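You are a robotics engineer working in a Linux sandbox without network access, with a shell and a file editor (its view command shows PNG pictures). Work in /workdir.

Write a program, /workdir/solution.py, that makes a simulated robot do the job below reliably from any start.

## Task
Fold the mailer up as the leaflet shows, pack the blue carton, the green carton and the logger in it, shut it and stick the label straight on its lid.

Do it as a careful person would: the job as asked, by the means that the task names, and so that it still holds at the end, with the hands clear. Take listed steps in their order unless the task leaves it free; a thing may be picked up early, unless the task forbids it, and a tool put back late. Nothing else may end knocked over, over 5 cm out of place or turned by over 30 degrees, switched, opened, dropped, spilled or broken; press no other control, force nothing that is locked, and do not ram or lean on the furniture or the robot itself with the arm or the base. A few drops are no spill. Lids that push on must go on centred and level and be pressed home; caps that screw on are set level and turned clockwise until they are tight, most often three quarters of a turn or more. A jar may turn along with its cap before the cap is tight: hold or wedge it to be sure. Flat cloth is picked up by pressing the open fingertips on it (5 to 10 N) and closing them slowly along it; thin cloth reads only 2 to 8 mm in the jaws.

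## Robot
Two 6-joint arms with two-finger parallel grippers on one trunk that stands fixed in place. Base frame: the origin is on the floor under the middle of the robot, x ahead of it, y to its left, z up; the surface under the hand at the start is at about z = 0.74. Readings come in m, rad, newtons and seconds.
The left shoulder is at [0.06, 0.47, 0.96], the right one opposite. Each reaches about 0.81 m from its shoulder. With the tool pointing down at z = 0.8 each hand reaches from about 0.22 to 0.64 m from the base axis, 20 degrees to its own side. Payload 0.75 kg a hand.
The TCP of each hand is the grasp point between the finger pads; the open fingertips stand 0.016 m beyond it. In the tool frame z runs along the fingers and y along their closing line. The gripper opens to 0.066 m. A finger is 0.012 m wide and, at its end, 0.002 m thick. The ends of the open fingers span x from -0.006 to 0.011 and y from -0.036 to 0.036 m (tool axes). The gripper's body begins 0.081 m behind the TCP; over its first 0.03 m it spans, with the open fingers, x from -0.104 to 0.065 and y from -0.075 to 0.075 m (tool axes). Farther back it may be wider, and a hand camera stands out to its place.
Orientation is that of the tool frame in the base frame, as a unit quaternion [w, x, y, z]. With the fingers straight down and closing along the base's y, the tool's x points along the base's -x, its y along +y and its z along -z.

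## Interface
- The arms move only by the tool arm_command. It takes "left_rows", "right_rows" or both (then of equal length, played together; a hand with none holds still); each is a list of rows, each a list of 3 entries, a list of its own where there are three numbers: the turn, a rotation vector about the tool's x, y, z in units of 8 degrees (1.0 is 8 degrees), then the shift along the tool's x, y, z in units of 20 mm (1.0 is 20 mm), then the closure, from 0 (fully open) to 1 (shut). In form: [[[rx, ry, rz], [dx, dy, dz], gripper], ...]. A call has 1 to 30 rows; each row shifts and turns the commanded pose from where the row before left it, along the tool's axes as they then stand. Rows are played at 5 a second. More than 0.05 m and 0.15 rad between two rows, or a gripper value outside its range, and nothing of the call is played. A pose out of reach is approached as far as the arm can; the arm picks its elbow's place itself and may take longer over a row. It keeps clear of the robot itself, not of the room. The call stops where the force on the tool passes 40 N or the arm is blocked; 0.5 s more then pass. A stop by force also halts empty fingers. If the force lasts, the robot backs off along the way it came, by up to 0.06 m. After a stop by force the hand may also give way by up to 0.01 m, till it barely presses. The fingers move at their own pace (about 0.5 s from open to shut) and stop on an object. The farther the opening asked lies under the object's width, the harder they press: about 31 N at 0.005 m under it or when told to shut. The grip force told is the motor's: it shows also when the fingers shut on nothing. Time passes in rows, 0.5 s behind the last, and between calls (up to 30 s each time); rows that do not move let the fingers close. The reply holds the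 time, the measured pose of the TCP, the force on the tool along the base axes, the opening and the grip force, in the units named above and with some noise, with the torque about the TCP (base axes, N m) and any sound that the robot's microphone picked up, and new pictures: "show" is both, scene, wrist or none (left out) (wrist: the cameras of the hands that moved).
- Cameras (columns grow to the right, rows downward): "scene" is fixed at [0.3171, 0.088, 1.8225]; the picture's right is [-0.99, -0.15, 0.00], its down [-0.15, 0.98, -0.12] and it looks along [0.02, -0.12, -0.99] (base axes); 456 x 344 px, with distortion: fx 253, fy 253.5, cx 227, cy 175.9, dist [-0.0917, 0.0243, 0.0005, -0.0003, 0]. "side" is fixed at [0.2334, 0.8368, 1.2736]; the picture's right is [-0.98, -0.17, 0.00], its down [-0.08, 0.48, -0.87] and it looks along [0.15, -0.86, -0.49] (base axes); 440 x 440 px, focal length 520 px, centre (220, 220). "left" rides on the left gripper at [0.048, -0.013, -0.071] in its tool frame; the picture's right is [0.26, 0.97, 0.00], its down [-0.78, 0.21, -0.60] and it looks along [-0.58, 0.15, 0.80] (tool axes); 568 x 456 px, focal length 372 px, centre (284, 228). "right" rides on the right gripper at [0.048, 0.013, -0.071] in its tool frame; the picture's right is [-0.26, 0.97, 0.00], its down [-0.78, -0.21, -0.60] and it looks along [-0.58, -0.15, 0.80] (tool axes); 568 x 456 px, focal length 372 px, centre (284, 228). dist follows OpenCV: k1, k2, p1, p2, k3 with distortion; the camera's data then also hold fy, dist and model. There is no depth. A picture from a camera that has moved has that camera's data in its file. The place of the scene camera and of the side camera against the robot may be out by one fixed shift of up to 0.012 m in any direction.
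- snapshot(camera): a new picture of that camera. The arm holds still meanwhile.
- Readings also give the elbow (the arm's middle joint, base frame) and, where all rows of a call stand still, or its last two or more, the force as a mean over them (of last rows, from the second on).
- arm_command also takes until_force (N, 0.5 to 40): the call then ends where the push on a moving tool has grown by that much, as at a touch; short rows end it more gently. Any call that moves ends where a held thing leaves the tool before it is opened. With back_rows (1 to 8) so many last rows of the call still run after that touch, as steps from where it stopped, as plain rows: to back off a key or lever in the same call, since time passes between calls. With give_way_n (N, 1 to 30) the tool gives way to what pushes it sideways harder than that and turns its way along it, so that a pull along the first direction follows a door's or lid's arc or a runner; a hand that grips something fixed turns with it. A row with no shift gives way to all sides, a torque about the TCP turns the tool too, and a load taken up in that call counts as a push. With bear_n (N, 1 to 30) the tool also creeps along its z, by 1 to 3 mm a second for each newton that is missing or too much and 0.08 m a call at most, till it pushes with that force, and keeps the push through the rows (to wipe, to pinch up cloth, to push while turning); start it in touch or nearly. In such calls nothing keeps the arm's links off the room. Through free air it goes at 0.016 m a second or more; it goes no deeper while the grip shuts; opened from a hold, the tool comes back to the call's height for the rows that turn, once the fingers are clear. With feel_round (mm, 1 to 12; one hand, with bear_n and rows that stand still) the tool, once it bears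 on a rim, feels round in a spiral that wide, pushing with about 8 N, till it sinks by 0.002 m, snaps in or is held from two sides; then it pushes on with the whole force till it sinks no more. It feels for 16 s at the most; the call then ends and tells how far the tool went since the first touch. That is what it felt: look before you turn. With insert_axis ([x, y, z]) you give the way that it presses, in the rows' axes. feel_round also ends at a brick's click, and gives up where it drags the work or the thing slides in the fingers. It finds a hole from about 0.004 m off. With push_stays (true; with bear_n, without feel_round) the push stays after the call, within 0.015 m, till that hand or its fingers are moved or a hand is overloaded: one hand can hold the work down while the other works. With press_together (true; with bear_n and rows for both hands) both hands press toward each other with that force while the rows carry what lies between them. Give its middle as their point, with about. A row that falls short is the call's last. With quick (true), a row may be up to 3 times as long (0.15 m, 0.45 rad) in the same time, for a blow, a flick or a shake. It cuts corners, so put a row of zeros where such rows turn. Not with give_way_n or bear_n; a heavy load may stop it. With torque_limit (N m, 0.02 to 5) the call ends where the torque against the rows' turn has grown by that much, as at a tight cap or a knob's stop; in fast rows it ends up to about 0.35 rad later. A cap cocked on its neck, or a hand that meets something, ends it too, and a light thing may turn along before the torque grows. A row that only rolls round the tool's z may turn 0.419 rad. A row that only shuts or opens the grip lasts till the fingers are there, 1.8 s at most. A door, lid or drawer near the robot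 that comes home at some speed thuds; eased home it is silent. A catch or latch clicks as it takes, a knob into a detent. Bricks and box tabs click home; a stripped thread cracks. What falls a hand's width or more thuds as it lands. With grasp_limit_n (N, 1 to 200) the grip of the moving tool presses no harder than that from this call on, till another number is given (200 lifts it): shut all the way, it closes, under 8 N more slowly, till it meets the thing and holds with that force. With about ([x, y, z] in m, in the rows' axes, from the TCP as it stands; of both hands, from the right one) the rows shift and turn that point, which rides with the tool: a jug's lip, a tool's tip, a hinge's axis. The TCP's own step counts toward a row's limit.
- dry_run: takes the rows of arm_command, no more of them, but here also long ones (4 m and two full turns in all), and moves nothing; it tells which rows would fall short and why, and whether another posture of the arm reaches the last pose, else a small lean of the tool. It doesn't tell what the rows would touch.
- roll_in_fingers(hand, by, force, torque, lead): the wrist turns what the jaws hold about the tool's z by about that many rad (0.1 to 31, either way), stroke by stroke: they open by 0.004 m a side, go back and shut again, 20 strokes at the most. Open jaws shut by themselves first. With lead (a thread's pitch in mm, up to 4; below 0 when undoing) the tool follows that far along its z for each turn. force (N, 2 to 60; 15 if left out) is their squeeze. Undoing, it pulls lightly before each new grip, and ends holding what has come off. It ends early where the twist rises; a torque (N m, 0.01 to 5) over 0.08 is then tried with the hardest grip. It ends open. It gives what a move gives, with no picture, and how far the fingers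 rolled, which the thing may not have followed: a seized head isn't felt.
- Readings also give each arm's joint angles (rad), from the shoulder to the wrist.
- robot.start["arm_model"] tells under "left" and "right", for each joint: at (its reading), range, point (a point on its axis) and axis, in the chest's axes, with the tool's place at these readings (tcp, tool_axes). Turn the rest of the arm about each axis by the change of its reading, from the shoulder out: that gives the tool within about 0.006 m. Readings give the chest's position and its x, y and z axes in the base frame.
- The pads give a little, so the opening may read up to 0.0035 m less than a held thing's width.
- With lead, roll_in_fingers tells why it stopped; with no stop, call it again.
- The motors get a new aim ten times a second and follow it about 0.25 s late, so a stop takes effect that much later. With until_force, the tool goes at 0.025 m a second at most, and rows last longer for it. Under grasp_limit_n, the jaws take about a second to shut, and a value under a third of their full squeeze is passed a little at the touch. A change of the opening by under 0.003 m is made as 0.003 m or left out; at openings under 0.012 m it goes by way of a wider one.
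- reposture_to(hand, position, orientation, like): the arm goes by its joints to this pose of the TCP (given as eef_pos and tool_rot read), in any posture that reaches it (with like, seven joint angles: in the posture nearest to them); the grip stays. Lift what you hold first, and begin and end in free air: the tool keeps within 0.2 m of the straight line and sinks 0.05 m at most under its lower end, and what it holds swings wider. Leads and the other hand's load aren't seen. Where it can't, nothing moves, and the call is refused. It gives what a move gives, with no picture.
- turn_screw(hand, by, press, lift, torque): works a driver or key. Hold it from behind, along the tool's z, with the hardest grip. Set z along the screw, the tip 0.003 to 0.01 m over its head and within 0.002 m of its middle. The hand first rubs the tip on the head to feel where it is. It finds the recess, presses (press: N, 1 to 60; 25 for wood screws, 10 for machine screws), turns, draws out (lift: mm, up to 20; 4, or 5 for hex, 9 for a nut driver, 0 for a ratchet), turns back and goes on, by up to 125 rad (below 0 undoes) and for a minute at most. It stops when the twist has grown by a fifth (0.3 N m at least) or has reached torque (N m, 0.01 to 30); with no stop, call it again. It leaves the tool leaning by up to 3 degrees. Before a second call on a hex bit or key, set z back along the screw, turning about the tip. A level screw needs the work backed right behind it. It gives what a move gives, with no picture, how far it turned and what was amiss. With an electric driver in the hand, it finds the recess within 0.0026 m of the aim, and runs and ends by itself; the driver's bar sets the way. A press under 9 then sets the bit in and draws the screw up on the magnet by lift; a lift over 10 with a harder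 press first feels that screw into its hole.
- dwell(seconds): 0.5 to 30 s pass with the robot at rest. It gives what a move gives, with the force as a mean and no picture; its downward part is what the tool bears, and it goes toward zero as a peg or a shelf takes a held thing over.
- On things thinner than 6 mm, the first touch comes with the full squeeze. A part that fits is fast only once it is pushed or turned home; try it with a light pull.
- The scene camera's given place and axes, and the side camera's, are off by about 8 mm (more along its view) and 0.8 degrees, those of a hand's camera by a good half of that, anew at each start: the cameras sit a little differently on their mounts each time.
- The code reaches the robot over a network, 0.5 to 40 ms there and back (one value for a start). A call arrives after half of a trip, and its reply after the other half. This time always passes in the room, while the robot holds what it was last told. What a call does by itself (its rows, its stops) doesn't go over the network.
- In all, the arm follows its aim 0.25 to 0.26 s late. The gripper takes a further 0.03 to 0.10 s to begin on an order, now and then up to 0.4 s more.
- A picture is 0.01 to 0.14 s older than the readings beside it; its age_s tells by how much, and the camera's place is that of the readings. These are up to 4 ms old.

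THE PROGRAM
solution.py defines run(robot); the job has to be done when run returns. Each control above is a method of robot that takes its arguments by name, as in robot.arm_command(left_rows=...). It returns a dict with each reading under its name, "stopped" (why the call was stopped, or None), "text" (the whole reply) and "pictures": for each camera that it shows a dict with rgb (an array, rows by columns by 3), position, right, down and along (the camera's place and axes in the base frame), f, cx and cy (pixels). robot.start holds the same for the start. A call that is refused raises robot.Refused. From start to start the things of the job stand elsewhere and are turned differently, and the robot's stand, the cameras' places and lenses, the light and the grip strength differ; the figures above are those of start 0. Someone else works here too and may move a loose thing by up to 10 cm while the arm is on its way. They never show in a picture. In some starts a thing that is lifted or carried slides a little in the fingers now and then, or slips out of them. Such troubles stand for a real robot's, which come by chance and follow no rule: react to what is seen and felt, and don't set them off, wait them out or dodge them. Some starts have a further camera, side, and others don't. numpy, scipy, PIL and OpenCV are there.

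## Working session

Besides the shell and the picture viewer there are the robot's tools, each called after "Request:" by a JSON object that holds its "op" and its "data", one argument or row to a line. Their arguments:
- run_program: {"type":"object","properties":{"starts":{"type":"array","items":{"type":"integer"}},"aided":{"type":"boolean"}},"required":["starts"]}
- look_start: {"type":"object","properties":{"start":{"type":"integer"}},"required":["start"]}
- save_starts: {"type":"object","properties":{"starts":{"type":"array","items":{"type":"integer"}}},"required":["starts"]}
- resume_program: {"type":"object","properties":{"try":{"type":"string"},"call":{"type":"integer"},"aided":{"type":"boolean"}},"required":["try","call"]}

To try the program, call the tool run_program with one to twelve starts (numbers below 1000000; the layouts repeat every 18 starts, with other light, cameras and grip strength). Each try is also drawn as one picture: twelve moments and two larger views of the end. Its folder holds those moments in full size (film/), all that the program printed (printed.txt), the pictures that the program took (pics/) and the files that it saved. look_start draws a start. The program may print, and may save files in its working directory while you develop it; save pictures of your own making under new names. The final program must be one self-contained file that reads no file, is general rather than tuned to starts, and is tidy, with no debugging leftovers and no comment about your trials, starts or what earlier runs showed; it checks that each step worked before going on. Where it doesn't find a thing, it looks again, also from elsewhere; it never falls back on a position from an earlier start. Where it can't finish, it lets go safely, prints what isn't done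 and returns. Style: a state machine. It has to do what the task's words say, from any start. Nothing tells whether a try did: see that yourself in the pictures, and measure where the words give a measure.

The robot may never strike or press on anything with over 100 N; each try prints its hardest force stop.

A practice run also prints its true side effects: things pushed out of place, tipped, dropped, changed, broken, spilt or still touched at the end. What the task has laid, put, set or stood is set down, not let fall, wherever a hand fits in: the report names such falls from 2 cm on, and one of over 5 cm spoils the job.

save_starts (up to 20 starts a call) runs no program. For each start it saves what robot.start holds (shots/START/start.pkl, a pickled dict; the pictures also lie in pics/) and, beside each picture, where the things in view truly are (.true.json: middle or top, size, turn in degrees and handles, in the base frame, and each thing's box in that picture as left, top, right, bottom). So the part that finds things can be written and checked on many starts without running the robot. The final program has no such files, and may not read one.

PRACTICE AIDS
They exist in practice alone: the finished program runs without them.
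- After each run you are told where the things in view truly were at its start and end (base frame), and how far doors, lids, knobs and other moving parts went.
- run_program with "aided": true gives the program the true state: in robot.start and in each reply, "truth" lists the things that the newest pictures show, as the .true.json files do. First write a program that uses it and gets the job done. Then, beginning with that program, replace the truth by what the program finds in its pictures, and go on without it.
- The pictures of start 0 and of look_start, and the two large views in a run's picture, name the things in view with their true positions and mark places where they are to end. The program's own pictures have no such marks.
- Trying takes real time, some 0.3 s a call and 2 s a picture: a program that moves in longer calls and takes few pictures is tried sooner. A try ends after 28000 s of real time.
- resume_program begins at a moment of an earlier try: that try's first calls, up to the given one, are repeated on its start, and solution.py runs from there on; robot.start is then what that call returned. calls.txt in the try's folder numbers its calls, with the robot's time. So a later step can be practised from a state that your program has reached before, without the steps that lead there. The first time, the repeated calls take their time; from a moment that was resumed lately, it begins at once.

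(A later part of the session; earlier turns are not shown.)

```bash
cd /workdir; cat dev/p1_base.py dev/p2_arm.py
```

```text
import re
from collections import namedtuple
from functools import partial

import cv2
import numpy as np
from scipy.optimize import least_squares
from scipy.spatial.transform import Rotation

HANDS = ('left', 'right')
SIDE = {'left': 1, 'right': -1}
OTHER = {'left': 'right', 'right': 'left'}
X, Y, Z = np.eye(3)
DOWN = np.diag([-1.0, 1.0, -1.0])
TABLE = 0.74
CARD = 0.0028
OPEN = 0.066
TIP = 0.016
CELL = 0.005
FIRST_CELL = np.array([0.15, -0.6])


class Setback(Exception):
    """An attempt at a step has to be broken off."""


class Trouble(Exception):
    """A step did not work and cannot be mended."""


# ---------------------------------------------------------------- geometry

def unit(v):
    v = np.asarray(v, float)
    return v / np.linalg.norm(v)


def from_rotvec(v):
    return cv2.Rodrigues(np.asarray(v, float))[0]


def to_rotvec(R):
    return Rotation.from_matrix(R).as_rotvec()


def from_quat(q):
    return Rotation.from_quat([q[1], q[2], q[3], q[0]]).as_matrix()


def rot(axis, degrees):
    return from_rotvec(unit(axis) * np.radians(degrees))


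def frame(z, y):
    """Tool orientation with the fingers along z and the closing line as near to y as it can be."""
    z = unit(z)
    y = unit(np.asarray(y, float) - z * np.dot(y, z))
    return np.column_stack([np.cross(y, z), y, z])


def wrap(degrees, period=360.0):
    return (degrees + period / 2) % period - period / 2


def mm(*values):
    return np.array(values, float) / 1000


def cos_sin(degrees):
    return np.cos(np.radians(degrees)), np.sin(np.radians(degrees))


def origin(place):
    """The point on the table under a place, which is (x, y, yaw in degrees)."""
    return np.array([place[0], place[1], TABLE])


# ---------------------------------------------------------------- the blank

def make_blank():
    """Each panel's parent, a point and the axis of its crease, and its outline on the flat blank.

    The mailer's frame has u toward the lid, v to the left and its origin under the middle of the floor.
    """
    def mirrored(half):
        return half + [(u, -v) for u, v in reversed(half)]

    panels = {
        'floor': (None, (0, 0), (0, 1), mirrored([(-54, 95.8), (54, 95.8)])),
        'front': ('floor', (-54, 0), (0, 1),
                  mirrored([(-54, 92.4), (-108.8, 92.4), (-108.8, 12), (-101, 8.5), (-98, 3)])),
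        'back': ('floor', (54, 0), (0, -1), mirrored([(54, 92.4), (108.9, 92.4)])),
        'lid': ('back', (108.9, 0), (0, -1), mirrored([(108.9, 84.4), (214.3, 84.4)])),
        'tuck': ('lid', (214.3, 0), (0, -1),
                 mirrored([(214.3, 80), (240, 80), (249, 78), (256, 73), (261, 66), (263, 58)]))}
    ear = [(56.8, 92.4), (56.8, 138), (61, 142), (91, 142), (105.3, 118), (107, 92.4)]
    wing = [(112, 84.4), (114, 93), (121, 104), (137, 119), (156.5, 130), (191, 130), (207, 84.4)]
    inner = [(51, 157.4), (48.5, 210.6), (38, 210.6), (36.5, 213.4), (20, 213.4), (18.5, 210.6)]
    for side, s in SIDE.items():
        for name, parent, v, outline in (
                ('back ear', 'back', 92.4, ear),
                ('front ear', 'front', 92.4, [(-u, v) for u, v in ear]),
                ('wing', 'lid', 84.4, wing),
                ('outer', 'floor', 95.8, [(-55, 95.8), (55, 95.8), (55, 150.8), (-55, 150.8)]),
                ('top', side + ' outer', 150.8, [(-51, 150.8), (51, 150.8), (51, 157.4), (-51, 157.4)]),
                ('inner', side + ' top', 157.4, inner + [(-u, v) for u, v in reversed(inner)])):
            panels[side + ' ' + name] = (parent, (0, s * v), (s, 0), [(u, s * v) for u, v in outline])
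    half = CARD * 500
    return {name: (parent, mm(*point, half), np.array([*axis, 0.0]), np.array([mm(u, v, half) for u, v in outline]))
            for name, (parent, point, axis, outline) in panels.items()}


BLANK = make_blank()


def panel_poses(angles):
    """Turn and shift that take each panel from the flat blank to its place, for crease angles in degrees."""
    poses = {'floor': (np.eye(3), np.zeros(3))}
    for name, (parent, point, axis, _) in BLANK.items():
        if parent:
            R, t = poses[parent]
            fold = from_rotvec(axis * np.radians(angles.get(name, 0.0)))
            poses[name] = (R @ fold, t + R @ (point - fold @ point))
    return poses


def outline_samples(outline, step=0.005):
    """Points along an outline, and its counter-clockwise direction at each."""
    ahead = np.roll(outline, -1, 0)
    sense = np.sign(np.cross(outline, ahead)[:, 2].sum())
    points, directions = [], []
    for a, b in zip(outline, ahead):
        count = max(1, round(np.linalg.norm(b - a) / step))
        points += [a + (b - a) * (i + 0.5) / count for i in range(count)]
        directions += [unit(b - a) * sense] * count
    return np.array(points), np.array(directions)


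SAMPLES = {name: outline_samples(panel[3]) for name, panel in BLANK.items()}


# ---------------------------------------------------------------- the arms

JOINTS = [0, 1, 3, 4, 5, 6]
FRICTION = mm(2.2, 1.5, 7.2, 1.8, 2.8, 1.8)     # rad by which a joint trails its command
LOADED = mm(0.0, 1.65, 0.0, 0.0, 0.0, 0.0)      # more of that for each N m of the arm's weight
SAG = mm(0.0, 2.2, 2.0, 4.0, 2.5, 1.0)          # rad by which a joint yields to each N m of that weight
STIFFNESS = np.array([80.0, 250, 200, 70, 60, 12])     # N m for each rad
PLAY = np.radians([0.03, 0.03, 0.03, 0.12, 0.12, 0.2])     # what the calibration leaves unexplained
NO_PUSH = np.zeros(3)

Pose = namedtuple('Pose', 'p R opening push', defaults=[NO_PUSH])


class Arm:
    """Kinematics of one arm, its calibration, and an estimate of the command that it holds."""

    def __init__(self, start, hand):
        model, chest = start['arm_model'][hand], np.array(start['chest position'])
        self.hand = hand
        self.at = np.array(model['at'])[JOINTS]
        self.range = np.array(model['range'])[JOINTS]
        self.points = np.array(model['point'])[JOINTS] + chest
        self.axes = np.array([unit(model['axis'][i]) for i in JOINTS])
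        self.tcp = np.array(model['tcp']) + chest
        self.tool = Rotation.from_matrix(np.array(model['tool_axes']).T).as_matrix()
        self.offset, self.shift = np.zeros(6), np.zeros(3)
        along = unit([-0.578, SIDE[hand] * 0.153, 0.8016])
        right = unit(np.cross(along, Z))
        self.mount = (np.column_stack([right, np.cross(along, right), along]), mm(48, -SIDE[hand] * 12.7, -72))
        self.read(start)
        self.restart()
        self.opening = self.width

    def chain(self, q):
        R, t, points, axes = np.eye(3), np.zeros(3), [], []
        for point, axis, angle in zip(self.points, self.axes, q - self.at):
            points.append(R @ point + t)
            axes.append(R @ axis)
            turn = from_rotvec(axis * angle)
            t = t + R @ (point - turn @ point)
            R = R @ turn
        return R @ self.tcp + t, R @ self.tool, np.array(points), np.array(axes)

    def solve(self, p, R, q):
        """Joint angles near q that give the pose, and by how much they miss it."""
        for _ in range(60):
            p0, R0, points, axes = self.chain(q)
            error = np.r_[p - p0, 0.2 * to_rotvec(R @ R0.T)]
            if np.linalg.norm(error) < 2e-5:
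                break
            J = np.vstack([np.cross(axes, p0 - points).T, 0.2 * axes.T])
            step = J.T @ np.linalg.solve(J @ J.T + 1e-5 * np.eye(6), error)
            q = np.clip(q + step * min(1.0, 0.3 / np.abs(step).max()), self.range[:, 0], self.range[:, 1])
        return q, np.linalg.norm(error)

    def posture(self, p, R):
        """Joint angles, elbow up, for any number of poses, and the distance from the shoulder to the wrist."""
        upper, lower, hand = 0.3059, 0.3, 0.2
        reach = p - hand * R[..., 2] - self.points[1]
        span = np.linalg.norm(reach, axis=-1)
        level = np.hypot(reach[..., 0], reach[..., 1])
        out = reach * [1, 1, 0] / level[..., None]
        rise = np.arctan2(reach[..., 2], level) + np.arccos(np.clip((upper ** 2 + span ** 2 - lower ** 2) / (2 * upper * span), -1, 1))
        bend = np.arccos(np.clip((span ** 2 - upper ** 2 - lower ** 2) / (2 * upper * lower), -1, 1))
        forearm = out * np.cos(rise - bend)[..., None] + Z * np.sin(rise - bend)[..., None]
        axis = np.cross(forearm, R[..., 2])

        def turn(a, b, about):
            return -SIDE[self.hand] * np.arctan2((np.cross(a, b) * about).sum(-1), (a * b).sum(-1))

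        return np.stack([turn(X, out, Z), 1.3734 - rise, bend + 0.1974, turn(np.cross(Z, out), axis, forearm),
                         np.arccos((forearm * R[..., 2]).sum(-1)), turn(axis, R[..., 1], R[..., 2])], -1), span

    def strain(self, p, R):
        """How near poses are to what the arm can do: under 0 is at ease, 1 is at a limit."""
        q, span = self.posture(p, R)
        return np.max([(span - 0.568) / 0.022, (0.19 - span) / 0.04, (0.42 - q[..., 4]) / 0.16, (q[..., 4] - 2.0) / 0.15,
                       (np.abs(q[..., 3]) - 2.5) / 0.35, (np.abs(q[..., 5]) - 2.75) / 0.2], 0)

    def raised(self, p, R, height):
        """The position lifted to the height, and drawn toward the shoulder as far as that takes."""
        p = np.array([p[0], p[1], max(p[2], height)])
        while self.posture(p, R)[1] > 0.58:
            p -= 0.003 * unit((p - 0.2 * R[:, 2] - self.points[1]) * [1, 1, 0])
        return p

    def softness(self, q):
        """How far each joint sags, and how far it trails."""
        p, R, points, axes = self.chain(q)
        weights = ((1, 7.8, (points[1] + 2 * points[2]) / 3), (2, 7.4, (points[2] + points[4]) / 2),
                   (5, 8.8, 0.6 * points[4] + 0.4 * p - 0.01 * R[:, 0]))
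        load = sum(w * np.cross(axes, c - points)[:, 2] * (np.arange(6) <= last) for last, w, c in weights)
        return SAG * load, FRICTION + LOADED * np.abs(load)

    def restart(self):
        """After a stop, the command lies where the arm is."""
        self.aim, self.wound, self.command = self.q, self.q, self.q + self.softness(self.q)[0]
        self.lean, self.push, self.trust, self.planted = np.zeros(6), NO_PUSH, 0, False

    def read(self, reply):
        hand = self.hand
        self.q = self.solve(reply[hand + '_eef_pos'] + self.shift, from_quat(reply[hand + '_tool_rot']),
                            np.array(reply[hand + '_joint angles'])[JOINTS])[0]
        self.width = reply[hand + '_gripper_width']
        self.force = np.array(reply[hand + '_wrist_force'])

    def adjust(self, offset, shift, mount):
        """Take over a calibration: the joints' offsets, a shift of the whole arm and the camera's mount."""
        self.offset, self.mount = offset, mount
        self.shift, self.points, self.tcp = self.shift + shift, self.points + shift, self.tcp + shift

    def pose(self):
        """Where the tool truly is."""
        return self.chain(self.q + self.offset)[:2]

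    def aimed(self):
        """Where the tool was last sent."""
        return self.chain(self.aim + self.offset)[:2]

    def burden(self):
        """The force that the tool exerts beyond its planned push, to judge by how far it lags."""
        p, R, points, axes = self.chain(self.aim + self.offset)
        J = np.cross(axes, p + TIP * R[:, 2] - points).T
        return np.linalg.solve(J / STIFFNESS @ J.T, J @ (self.aim - self.q))

    def camera(self, q):
        p, R = self.chain(q + self.offset)[:2]
        return R @ self.mount[0], p + R @ self.mount[1]

    def settle(self, before):
        """After a move through free air, the joints' friction tells where the command must lie."""
        sag, friction = self.softness(self.q)
        self.trust += 1
        lag = self.command - sag - self.q
        sliding = (np.abs(self.q - before) > 0.002) & (np.abs(self.lean) > 0.9)
        lag += max(0.3, 1 / self.trust) * (np.where(sliding, self.lean * friction, np.clip(lag, -friction, friction)) - lag)
        self.command = self.q + sag + lag

    def rows(self, poses):
        """Rows that take the true tool through the poses, led ahead by the joints' friction, sag and push."""
        q, wound, lean, command, rows, plan = self.aim, self.wound, self.lean, self.command, [], []
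        p0, R0 = self.chain(command)[:2]
        for p, R, opening, push in poses:
            q, miss = self.solve(p, R, q + self.offset)
            if miss > 0.002:
                raise Setback(f'the {self.hand} hand cannot reach {np.round(p, 3)}')
            points, axes = self.chain(q)[2:]
            q = q - self.offset
            goal = q + np.cross(axes, p + TIP * R[:, 2] - points) @ push / STIFFNESS
            wound, lean = goal, lean if self.planted else np.clip(lean + (goal - wound) / 0.0008, -1, 1)
            sag, friction = self.softness(q)
            ahead = wound + lean * friction + sag
            p1, R1 = self.chain(ahead)[:2]
            excess = max(1.0, np.linalg.norm(p1 - p0) / 0.046, np.linalg.norm(to_rotvec(R0.T @ R1)) / 0.14)
            command = command + (ahead - command) / excess
            p1, R1 = self.chain(command)[:2]
            rows.append([(to_rotvec(R0.T @ R1) / np.radians(8)).tolist(), (R0.T @ (p1 - p0) / 0.02).tolist(),
                         float(np.clip(1 - opening / OPEN, 0, 1))])
            plan.append((q, wound, command, lean, push))
            p0, R0 = p1, R1
        return rows, plan


class Body:
    """Both arms and the cameras."""

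    def __init__(self, robot):
        self.robot = robot
        self.arms = {hand: Arm(robot.start, hand) for hand in HANDS}
        self.fixed = {name: camera_pose(picture) for name, picture in robot.start['pictures'].items()
                      if name not in HANDS}
        self.reply = robot.start

    def take(self, reply):
        self.reply = reply
        for arm in self.arms.values():
            arm.read(reply)

    def move(self, ways, step=0.025, turn=0.11, touching=False, rest=0, **options):
        """Take the hands, in step, through their waypoints: position, orientation, opening and, if any, push."""
        poses = {hand: [] for hand in ways}
        now = {hand: (*self.arms[hand].aimed(), self.arms[hand].opening, self.arms[hand].push) for hand in ways}
        for k in range(max(len(way) for way in ways.values())):
            goal = {hand: [a if b is None else b for a, b in zip(now[hand], (*way[min(k, len(way) - 1)], NO_PUSH))]
                    for hand, way in ways.items()}
            turns = {hand: to_rotvec(goal[hand][1] @ now[hand][1].T) for hand in ways}
            count = max(1, *(int(np.ceil(max(np.linalg.norm(goal[hand][0] - now[hand][0]) / step,
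                                             np.linalg.norm(goal[hand][3] - now[hand][3]) / 4,
                                             np.linalg.norm(turns[hand]) / turn) - 0.1)) for hand in ways))
            for hand in ways:
                (p0, R0, w0, f0), (p1, _, w1, f1) = now[hand], goal[hand]
                poses[hand] += [(p0 + (p1 - p0) * t, from_rotvec(turns[hand] * t) @ R0, w0 + (w1 - w0) * t, f0 + (f1 - f0) * t)
                                for t in np.arange(1, count + 1) / count]
            now = goal
        return self.play({hand: way + way[-1:] * rest for hand, way in poses.items()}, touching, options)

    def travel(self, goals, height):
        """Take the hands up to the height, over to their goals by the joints, and down."""
        ways = {}
        for hand, goal in goals.items():
            arm = self.arms[hand]
            p, R = arm.aimed()
            start = arm.solve(arm.raised(p, R, height), R, arm.aim + arm.offset)[0]
            above = arm.raised(goal.p, goal.R, height)
            end = arm.solve(above, goal.R, arm.posture(above, goal.R)[0])[0]
            way = [arm.chain(start + (end - start) * t)[:2] for t in np.linspace(0, 1, 9)]
            ways[hand] = [Pose(arm.raised(p, R, height - 0.01), R, arm.opening if k == 0 else goal.opening)
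                          for k, (p, R) in enumerate(way)] + [goal]
        return self.move(ways, step=0.03, turn=0.12)

    def play(self, poses, touching, options):
        """Send one row for each pose; go on where a call only ended because a flap gave way between the jaws."""
        while poses:
            plans = {hand: self.arms[hand].rows(way[:30]) for hand, way in poses.items()}
            before = {hand: self.arms[hand].q for hand in poses}
            self.take(self.robot.arm_command(**{hand + '_rows': plan[0] for hand, plan in plans.items()}, show='none', **options))
            stopped = self.reply['stopped']
            done = min(30, *(len(way) for way in poses.values()))
            gave = re.search(r'row (\d+).*held thing left', self.reply['text']) if touching else None
            if gave:
                done = min(done, int(gave[1]))
            for hand, way in poses.items():
                arm = self.arms[hand]
                arm.aim, arm.wound, arm.command, arm.lean, arm.push = plans[hand][1][done - 1]
                arm.last, arm.opening = way[done - 1], way[done - 1][2]
            if stopped or 'out of reach' in self.reply['text']:
                pressing = {hand: [arm.last] * 2 for hand, arm in self.arms.items() if arm.planted}
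                for hand in HANDS if stopped else poses:
                    self.arms[hand].restart()
                if not gave or (pressing and not self.play(pressing, False, {})):
                    return False
                for hand in pressing:
                    self.arms[hand].planted = True
                done -= done > 1
            elif not touching and done == max(len(way) for way in poses.values()):
                for hand in poses:
                    if not self.arms[hand].push.any():
                        self.arms[hand].settle(before[hand])
            poses = {hand: way[done:] for hand, way in poses.items() if way[done:]}
        return True

    def look(self, name):
        """A new picture, with the camera's calibrated pose."""
        picture = prepare(self.robot.snapshot(camera=name)['pictures'][name])
        picture['name'] = name
        if name in HANDS:
            picture['q'] = self.arms[name].q
        picture['pose'] = self.arms[name].camera(picture['q']) if name in HANDS else self.fixed[name]
        return picture
```

```bash
cd /workdir; cat dev/p3_see.py dev/p4_plan.py
```

```text
# ---------------------------------------------------------------- seeing

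def camera_pose(picture):
    return np.column_stack([picture['right'], picture['down'], picture['along']]), np.array(picture['position'], float)


def project(picture, pose, points):
    """Pixels of points, for a camera whose axes and place are given in the points' frame."""
    local = (points - pose[1]) @ pose[0]
    depth = np.maximum(local[..., 2], 0.01)
    x, y = local[..., 0] / depth, local[..., 1] / depth
    if 'dist' in picture:
        k1, k2, p1, p2, k3 = picture['dist']
        r = np.minimum(x * x + y * y, 2.0)
        x, y = x * k + 2 * p1 * x * y + p2 * (r + 2 * x * x), y * k + p1 * (r + 2 * y * y) + 2 * p2 * x * y
    return np.stack([picture['f'] * x + picture['cx'], picture.get('fy', picture['f']) * y + picture['cy']], -1) - 0.5


def sample(image, pixels, outside=None):
    shape = pixels.shape[:-1]
    grid = pixels.reshape(-1, shape[-1], 2).astype(np.float32)
    border = dict(borderMode=cv2.BORDER_REPLICATE) if outside is None else dict(borderValue=outside)
    return cv2.remap(image, grid[..., 0], grid[..., 1], cv2.INTER_LINEAR, **border).reshape(*shape, *image.shape[2:])


def prepare(picture):
    """Add the smoothed colours and the masks of the card and of the table top."""
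    smooth = cv2.GaussianBlur(picture['rgb'].astype(np.float32), (0, 0), 0.8)
    r, g, b = cv2.split(smooth)
    greenish = (g - r) / (g + r + 8)
    card = (greenish > 0.14) & (b > 0.5 * g) & (b < 1.15 * g)
    table = (g > 70) & (g > 0.93 * r) & (greenish < 0.14) & (b < 0.85 * g)
    return dict(picture, smooth=smooth, red=r, card=card.astype(np.float32), table=table.astype(np.float32))


def seen_from(place, pose):
    """A camera's pose in the frame of a thing that lies on the table at place = (x, y, yaw)."""
    R = rot(Z, place[2])
    return R.T @ pose[0], R.T @ (pose[1] - [place[0], place[1], TABLE])


def nudged(pose, shift, degrees):
    return from_rotvec(np.radians(degrees)) @ pose[0], pose[1] + shift


def silhouette(picture, pose, angles, names):
    """Outline points of the named panels that should show against the background, with pixels and normals."""
    poses = panel_poses(angles)
    height, width = picture['red'].shape
    mask = np.zeros((height, width), np.uint8)
    for name, (R, t) in poses.items():
        outline = BLANK[name][3] @ R.T + t
        if ((outline - pose[1]) @ pose[0][:, 2]).min() > 0.012:
            cv2.fillPoly(mask, [np.round(project(picture, pose, outline) * 8).astype(np.int32)], 1, shift=3)
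    found, pixels, normals = [], [], []
    for name in names:
        R, t = poses[name]
        flat, direction = SAMPLES[name]
        points = flat @ R.T + t
        pixel = project(picture, pose, points)
        along, outward, upward = (project(picture, pose, points + 1e-4 * d @ R.T) - pixel
                                  for d in (direction, np.cross(direction, Z), Z))
        normal = along[:, ::-1] * [-1, 1] / (np.linalg.norm(along, axis=1, keepdims=True) + 1e-12)
        normal *= np.sign((normal * outward).sum(1, keepdims=True))
        flat = flat + Z * CARD / 2 * np.sign((normal * upward).sum(1, keepdims=True))
        pixel = project(picture, pose, flat @ R.T + t)
        keep = (pixel > 3).all(1) & (pixel < [width - 4, height - 4]).all(1)
        keep &= (points - pose[1]) @ pose[0][:, 2] > 0.03
        keep &= sample(mask, pixel[:, None] + normal[:, None] * np.array([[2.5], [5], [9]])).max(1) == 0
        found.append((name, flat[keep]))
        pixels.append(pixel[keep])
        normals.append(normal[keep])
    return found, np.vstack(pixels), np.vstack(normals)


def find_edges(picture, pixels, normals, reach):
    """Distance along each normal to the step from card to table, and whether there is one."""
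    offsets = np.arange(-reach - 8, reach + 8.1, 0.5)
    lines = pixels[:, None] + normals[:, None] * offsets[:, None]
    red, card, table = (sample(picture[key], lines) for key in ('red', 'card', 'table'))
    k = np.arange(16, len(offsets) - 16)
    rise = (red[:, k + 2] - red[:, k - 2]) / (red[:, k + 2] + red[:, k - 2] + 200)
    inside = np.maximum.reduce([card[:, k - 6], card[:, k - 11], card[:, k - 16]]) > 0.5
    score = rise * (inside & (table[:, k + 6] > 0.5) & (rise > 0.03)) * (1 - 0.5 * (offsets[k] / (reach + 1)) ** 2)
    i, j = np.arange(len(pixels)), np.clip(score.argmax(1), 1, len(k) - 2)
    a, b, c = rise[i, j - 1], rise[i, j], rise[i, j + 1]
    return offsets[k][j] + 0.5 * np.clip(0.5 * (a - c) / np.minimum(a - 2 * b + c, -1e-6), -1, 1), score[i, j] > 0


def fit_outline(pictures, model, size, reaches, names=tuple(BLANK), extra=None, x=None):
    """Fit the mailer's outline to the pictures.

    model(x) gives the cameras' poses in the mailer's frame and the crease angles; x is in units of its
    own expected spread. Returns x, its covariance and the number of matching edge points in each picture.
    """
    x = np.zeros(size) if x is None else x
    for reach in reaches:
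        poses, angles = model(x)
        matches = []
        for picture, pose in zip(pictures, poses):
            found, pixels, normals = silhouette(picture, pose, angles, names)
            shift, good = find_edges(picture, pixels, normals, reach) if len(pixels) else (np.zeros(0), np.zeros(0, bool))
            matches.append((found, (pixels + normals * shift[:, None])[good], normals[good], good))

        def misfit(x):
            poses, angles = model(x)
            panels = panel_poses(angles)
            out = []
            for picture, pose, (found, targets, normals, good) in zip(pictures, poses, matches):
                points = np.vstack([flat @ panels[name][0].T + panels[name][1] for name, flat in found])[good]
                out.append(((project(picture, pose, points) - targets) * normals).sum(1))
            return np.concatenate(out + ([extra(x)] if extra else []))

        r = misfit(x)
        J = np.stack([(misfit(x + 1e-3 * e) - r) / 1e-3 for e in np.eye(size)], 1)
        step = np.zeros(size)
        for scale in (reach, reach / 2, reach / 3, reach / 4):
            weight = 1 / (1 + ((r + J @ step) / scale) ** 2) ** 2 / max(2.0, reach / 2) ** 2
            H = J.T @ (J * weight[:, None]) + np.eye(size)
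            step = -np.linalg.solve(H, J.T @ (weight * r) + x)
        x = x + step
    parts = np.split(np.abs(r + J @ step) < 1.5, np.cumsum([len(match[1]) for match in matches]))
    return x, np.linalg.inv(H), [int(part.sum()) for part in parts[:len(pictures)]]


def find_flat_blank(picture):
    """Place of the flat blank in a picture from above, and the share of it that shows."""
    step = 0.004
    xs, ys = np.arange(-0.1, 0.8, step), np.arange(-0.55, 0.55, step)
    pixels = project(picture, picture['pose'], np.stack(np.meshgrid(xs, ys, [TABLE + CARD], indexing='ij'), -1)[:, :, 0])
    evidence = sample(picture['card'] - picture['table'], pixels, 0)
    best = (-np.inf, None, 0)
    for yaw in range(-60, 61, 3):
        shape = np.zeros((141, 141), np.uint8)
        for panel in BLANK.values():
            cv2.fillPoly(shape, [np.round(((panel[3] @ rot(Z, yaw).T)[:, 1::-1] / step + 70) * 8).astype(np.int32)], 1, shift=3)
        score = cv2.matchTemplate(evidence, (2.0 * shape - cv2.dilate(shape, np.ones((11, 11)))).astype(np.float32), cv2.TM_CCORR)
        i, j = np.unravel_index(score.argmax(), score.shape)
        if score[i, j] > best[0]:
            best = (score[i, j], np.array([xs[i + 70], ys[j + 70], yaw]), (evidence[i:i + 141, j:j + 141][shape > 0] > 0).mean())
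    return best[1], best[2]


def align_camera(picture, place):
    """Outline points of the flat blank, their pixels and normals, in the picture of an uncalibrated camera."""
    pose = seen_from(place, picture['pose'])
    found, _, normals = silhouette(picture, pose, {}, tuple(BLANK))
    if len(normals) < 20:
        return [], [], []
    points = np.vstack([flat for _, flat in found])
    turns = np.stack(np.meshgrid(*[np.arange(-6, 6.1, 1.0)] * 2, np.arange(-6, 6.1, 2.0)), -1).reshape(-1, 3) @ pose[0].T
    pixels = np.array([project(picture, nudged(pose, 0, turn), points) for turn in turns])
    evidence = picture['card'] - picture['table']
    score = sum(sample(evidence, pixels - d * normals, 0) - sample(evidence, pixels + d * normals, 0) for d in (4, 9))
    pose = nudged(pose, 0, turns[score.sum(1).argmax()])
    x = fit_outline([picture], lambda x: ([nudged(pose, x[:3] * 0.015, x[3:] * 3)], {}), 6, (20, 14, 9, 5, 3))[0]
    found, pixels, normals = silhouette(picture, nudged(pose, x[:3] * 0.015, x[3:] * 3), {}, tuple(BLANK))
    shift, good = find_edges(picture, pixels, normals, 3)
    good &= np.abs(shift) < 1.5
    return np.vstack([flat for _, flat in found])[good], (pixels + normals * shift[:, None])[good], normals[good]


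def fingertip_outline():
    points, directions = [], []
    for s in (-1, 1):
        a, b, c, d = np.array([mm(7.5, 34, 18.5), mm(-2.9, 34, 18.5), mm(-13.5, 36.9, -11.5), mm(13.2, 49.6, -11.5)]) * [1, s, 1]
        for start, end, count in ((d, a + mm(0, s * 1.2, 0), 14), (a, b, 8), (b, c, 14)):
            points.append(start + (end - start) * np.linspace(0.12, 0.88, count)[:, None])
            directions.append(np.tile((end - start) * s, (count, 1)))
    return np.vstack(points), np.vstack(directions)


def find_fingertips(arm, pictures):
    """The open fingers stay dark in all pictures: their outline tells how the camera sits on the hand."""
    picture = pictures[0]
    bright = np.max([p['smooth'][..., 1] for p in pictures], 0)
    R, p = arm.mount
    points, directions = fingertip_outline()

    def outline(shift):
        pixels = project(picture, (R, p + shift), points)
        along = project(picture, (R, p + shift), points + 1e-3 * directions) - pixels
        return pixels, along[:, ::-1] * [-1, 1] / np.linalg.norm(along, axis=1, keepdims=True)

    shifts = np.stack(np.meshgrid(*[np.arange(-0.0165, 0.017, 0.0015)] * 3), -1).reshape(-1, 3)
    pixels, normals = project(picture, (R, p), points - shifts[:, None]), outline(0)[1]
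    level = np.log(bright + 30)
    shift = shifts[np.clip(sample(level, pixels + 4 * normals) - sample(level, pixels - 4 * normals), -0.4, 0.4).mean(1).argmax()]
    for reach in (10, 6, 3):
        pixels, normals = outline(shift)
        offsets = np.arange(-reach, reach + 0.1, 0.25)
        lines = pixels[:, None] + normals[:, None] * offsets[:, None]
        rise = sample(bright, lines + normals[:, None]) - sample(bright, lines - normals[:, None])
        targets, normals = pixels + normals * offsets[rise.argmax(1)][:, None], normals * (rise.max(1, keepdims=True) > 10)
        shift = least_squares(lambda s: ((outline(s)[0] - targets) * normals).sum(1), shift, loss='soft_l1', x_scale=0.001).x
    return shift


def calibrate(body, pictures, place):
    """Calibrate the arms and the cameras on pictures of the flat blank, and return its place."""
    matches = [(picture, *align_camera(picture, place)) for picture in pictures]
    matches = [match for match in matches if len(match[1]) > 55]
    if any(sum(match[0]['name'] == hand for match in matches) < 4 for hand in HANDS):
        raise Setback('the blank was not seen well enough')
    mounts = {hand: nudged(arm.mount, find_fingertips(arm, [p for p in pictures if p['name'] == hand]), np.zeros(3))
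              for hand, arm in body.arms.items()}

    middle = {hand: mm(450, SIDE[hand] * 300, 900) for hand in HANDS}     # where the readings are truest
    postures = {hand: arm.posture(middle[hand], DOWN)[0] for hand, arm in body.arms.items()}

    def unpack(x):
        arms = {}
        for (hand, arm), part in zip(body.arms.items(), x[3:33].reshape(2, 15)):
            offset = np.radians([0.8, 0.4, 0.4, 2.2, 1.8, 2.5]) * part[:6]
            shift = mm(2, 2.7, 1.2) * part[6:9] + middle[hand] - arm.chain(postures[hand] + offset)[0]
            arms[hand] = (offset, shift, nudged(mounts[hand], 0.0007 * part[9:12], 0.4 * part[12:]))
        return arms

    def cameras(x):
        arms, poses = unpack(x), []
        for (picture, *_), part in zip(matches, x[33:].reshape(-1, 6)):
            if picture['name'] in HANDS:
                offset, shift, mount = arms[picture['name']]
                p, R = body.arms[picture['name']].chain(picture['q'] + offset + PLAY * part)[:2]
                poses.append((R @ mount[0], p + shift + R @ mount[1]))
            else:
                poses.append(nudged(picture['pose'], 0.008 * part[:3], 0.8 * part[3:]))
        return place + x[:3] * [0.02, 0.02, 3], poses

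    def misfit(x):
        where, poses = cameras(x)
        return np.concatenate([x] + [((project(picture, seen_from(where, pose), points) - targets) * normals).sum(1)
                                     for (picture, points, targets, normals), pose in zip(matches, poses)])

    x = least_squares(misfit, np.zeros(33 + 6 * len(matches)), max_nfev=7).x
    where, poses = cameras(x)
    for hand, calibration in unpack(x).items():
        body.arms[hand].adjust(*calibration)
    body.fixed.update({match[0]['name']: pose for match, pose in zip(matches, poses) if match[0]['name'] not in HANDS})
    return where


def fit_mailer(pictures, place, angles, free=(), reaches=(14, 9, 5, 3, 3), names=tuple(BLANK), spread=(0.008, 0.008, 3), slack=10.0):
    """Refine the mailer's place and the free crease angles; also their spreads and the matching edge points."""
    count = len(free)

    def unpack(x):
        return place + x[:3] * spread, {**angles, **{name: angles.get(name, 0.0) + slack * d for name, d in zip(free, x[3:])}}

    def model(x):
        where, folded = unpack(x)
        return [seen_from(where, nudged(picture['pose'], part[:3] * 0.001, part[3:] * (0.25 if picture['name'] in HANDS else 0.03)))
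                for picture, part in zip(pictures, x[3 + count:].reshape(-1, 6))], folded

    x, covariance, counts = fit_outline(pictures, model, 3 + count + 6 * len(pictures), reaches, names)
    return (*unpack(x), dict(zip(free, slack * np.sqrt(np.diag(covariance)[3:]))), counts)


def table_cells(height=0.0):
    xs, ys = FIRST_CELL[0] + CELL * np.arange(140), FIRST_CELL[1] + CELL * np.arange(240)
    return np.stack(np.meshgrid(xs, ys, [TABLE + height], indexing='ij'), -1)[:, :, 0]


def find_taken(pictures):
    """The cells of the table that no picture shows as bare top or as card."""
    cells = table_cells()
    free = cells[..., 0] < 0.255
    for picture in pictures:
        bare = cv2.morphologyEx(picture['card'] + picture['table'], cv2.MORPH_CLOSE, np.ones((3, 3)))
        seen = sample(bare, project(picture, picture['pose'], cells), 0) > 0.5
        free |= cv2.morphologyEx(seen.astype(np.uint8), cv2.MORPH_OPEN, cv2.getStructuringElement(cv2.MORPH_ELLIPSE, (15, 15))) > 0
    return cv2.morphologyEx((~free).astype(np.uint8), cv2.MORPH_OPEN, np.ones((5, 5))) > 0


# ---------------------------------------------------------------- planning

def reach_to(hand, at, tilt, opening=0.0, finger=0, push=(0, 0, 0)):
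    """A hand's pose in a thing's frame, from millimetres, degrees and newtons.

    at is the place of one fingertip (finger 1 or -1) or of the middle between them (0). tilt is the lean to
    the hand's own side, the lean toward the robot, the spin about the fingers and, if any, a further swing
    toward the robot. v counts toward the hand's own side, so the same numbers serve both hands.
    """
    mirror = np.diag([1.0, SIDE[hand], 1.0])
    outward, back, spin, swing = (*tilt, 0)[:4]
    R = mirror @ rot(Y, -swing) @ rot(X, -outward) @ rot(Y, -back) @ DOWN @ rot(Z, spin) @ mirror
    tip = mm(2.3, SIDE[hand] * finger * (opening / 2 + 1), TIP * 1000)
    return Pose(mirror @ mm(*at) - R @ tip, R, opening / 1000, mirror @ push)


def placed(pose, place):
    """A pose in the frame of a thing at that place, given in the base frame."""
    R = rot(Z, place[2])
    return Pose(origin(place) + R @ pose.p, R @ pose.R, pose.opening, R @ pose.push)


def shifted(pose, *shift):
    return Pose(pose.p + mm(*shift), pose.R, pose.opening)


def turned(pose, point, turn):
    return Pose(point + turn @ (pose.p - point), turn @ pose.R, pose.opening, turn @ pose.push)


def hand_points(opening):
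    """Points on the fingers, the gripper's body and its two cameras, in the tool frame."""
    def grid(xs, ys, zs):
        return np.stack(np.meshgrid(xs, ys, zs), -1).reshape(-1, 3)

    half = opening * 500
    fingers = [grid(xs, (-half - thick, half + thick), z)
               for xs, thick, z in (((-3, 8), 2, 16), ((-14, 13), 16, -14), ((-26, 20), 32, -50))]
    return np.vstack(fingers + [grid((-35, 20), np.linspace(-75, 75, 7), (-81, -108, -135)),
                                grid((-108, -70), (-25, 25), (-84, -135)), grid(65, (-28, 28), (-71, -111)),
                                grid((-35, 35), (-35, 35), (-180, -230))]) / 1000


def card_points(angles):
    return np.vstack([SAMPLES[name][0][::3] @ R.T + t for name, (R, t) in panel_poses(angles).items()])


class Room:
    """What stands round the mailer: how far a point is from it, and where on the table a step fits in."""

    def __init__(self, arms, taken, label):
        cells = table_cells()
        tall = taken & (np.linalg.norm(cells[..., :2] - label[:2], axis=-1) < 0.14)
        self.arms = arms
        self.layers = [(TABLE + height, CELL * cv2.distanceTransform((~mask).astype(np.uint8), cv2.DIST_L2, 5))
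                       for height, mask in ((0.042, taken), (0.078, tall), (0.13, taken & (cells[..., 0] > 0.62)))]

    def gap(self, points, cells=True):
        shape = np.array(self.layers[0][1].shape)
        i, j = np.moveaxis(np.clip(np.round((points[..., :2] - FIRST_CELL) / CELL).astype(int), 0, shape - 1), -1, 0)
        stand = np.maximum(points[..., 0] - 0.19, points[..., 2] - 0.84)
        return np.min([stand] + [np.maximum(distance[i, j], points[..., 2] - top) for top, distance in self.layers if cells], 0)

    def cost(self, poses, places, angles=None, cells=True):
        """For each place, how badly the hands' poses and the mailer fit there: 0 is at ease, 1 is at a limit."""
        places = np.atleast_2d(places)
        turns = Rotation.from_rotvec(np.radians(places[:, 2:]) * Z).as_matrix()
        shifts = np.column_stack([places[:, :2], np.full(len(places), TABLE)])[:, None]

        def spread(points):
            return points @ turns.transpose(0, 2, 1) + shifts

        points = np.vstack([hand_points(pose.opening) @ pose.R.T + pose.p for _, pose in poses])
        points = points[points[:, 2] < 0.15]
        points = points[np.unique(np.round(points / 0.008), axis=0, return_index=True)[1]]
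        costs = [np.full(len(places), -0.4), (0.02 - self.gap(spread(points), cells).min(1, initial=1)) / 0.015]
        if angles is not None:
            costs.append((0.018 - self.gap(spread(card_points(angles))).min(1)) / 0.014)
        for hand, arm in self.arms.items():
            own = [pose for name, pose in poses if name == hand]
            if own:
                p, R = np.array([pose.p for pose in own]), np.array([pose.R for pose in own])
                costs.append(arm.strain(spread(p), turns[:, None] @ R).max(1))
        return np.max(costs, 0)

    def choose(self, rehearsals, place, angles, later=()):
        """Which of the rehearsed acts to do, and where: in this place if one fits, else in the nearest that fits well.

        A place where the later poses fit too is preferred.
        """
        def costs(places):
            own = np.array([self.cost(poses, places, angles) for poses in rehearsals])
            return own + 0.4 * np.clip(self.cost(later, places) + 0.2, 0, 1.6) if later else own

        here = costs(place)[:, 0] + 10 * (place[0] < 0.31)
        if here.min() < 0.6:
            return here.argmin(), place
        places = np.stack(np.meshgrid(np.arange(0.32, 0.47, 0.01), np.arange(-0.1, 0.17, 0.01), np.arange(-40, 41, 10)), -1).reshape(-1, 3)
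        there = np.hstack([costs(part) for part in np.array_split(places, 16)])
        if here.min() < there.min() + 0.25:
            return here.argmin(), place
        way = np.linalg.norm((places - place) / [0.1, 0.1, 60], axis=1)
        k, i = np.unravel_index(np.argmin(4 * there + 0.4 * way + np.abs(places[:, 2]) / 60), there.shape)
        return k, places[i]
```

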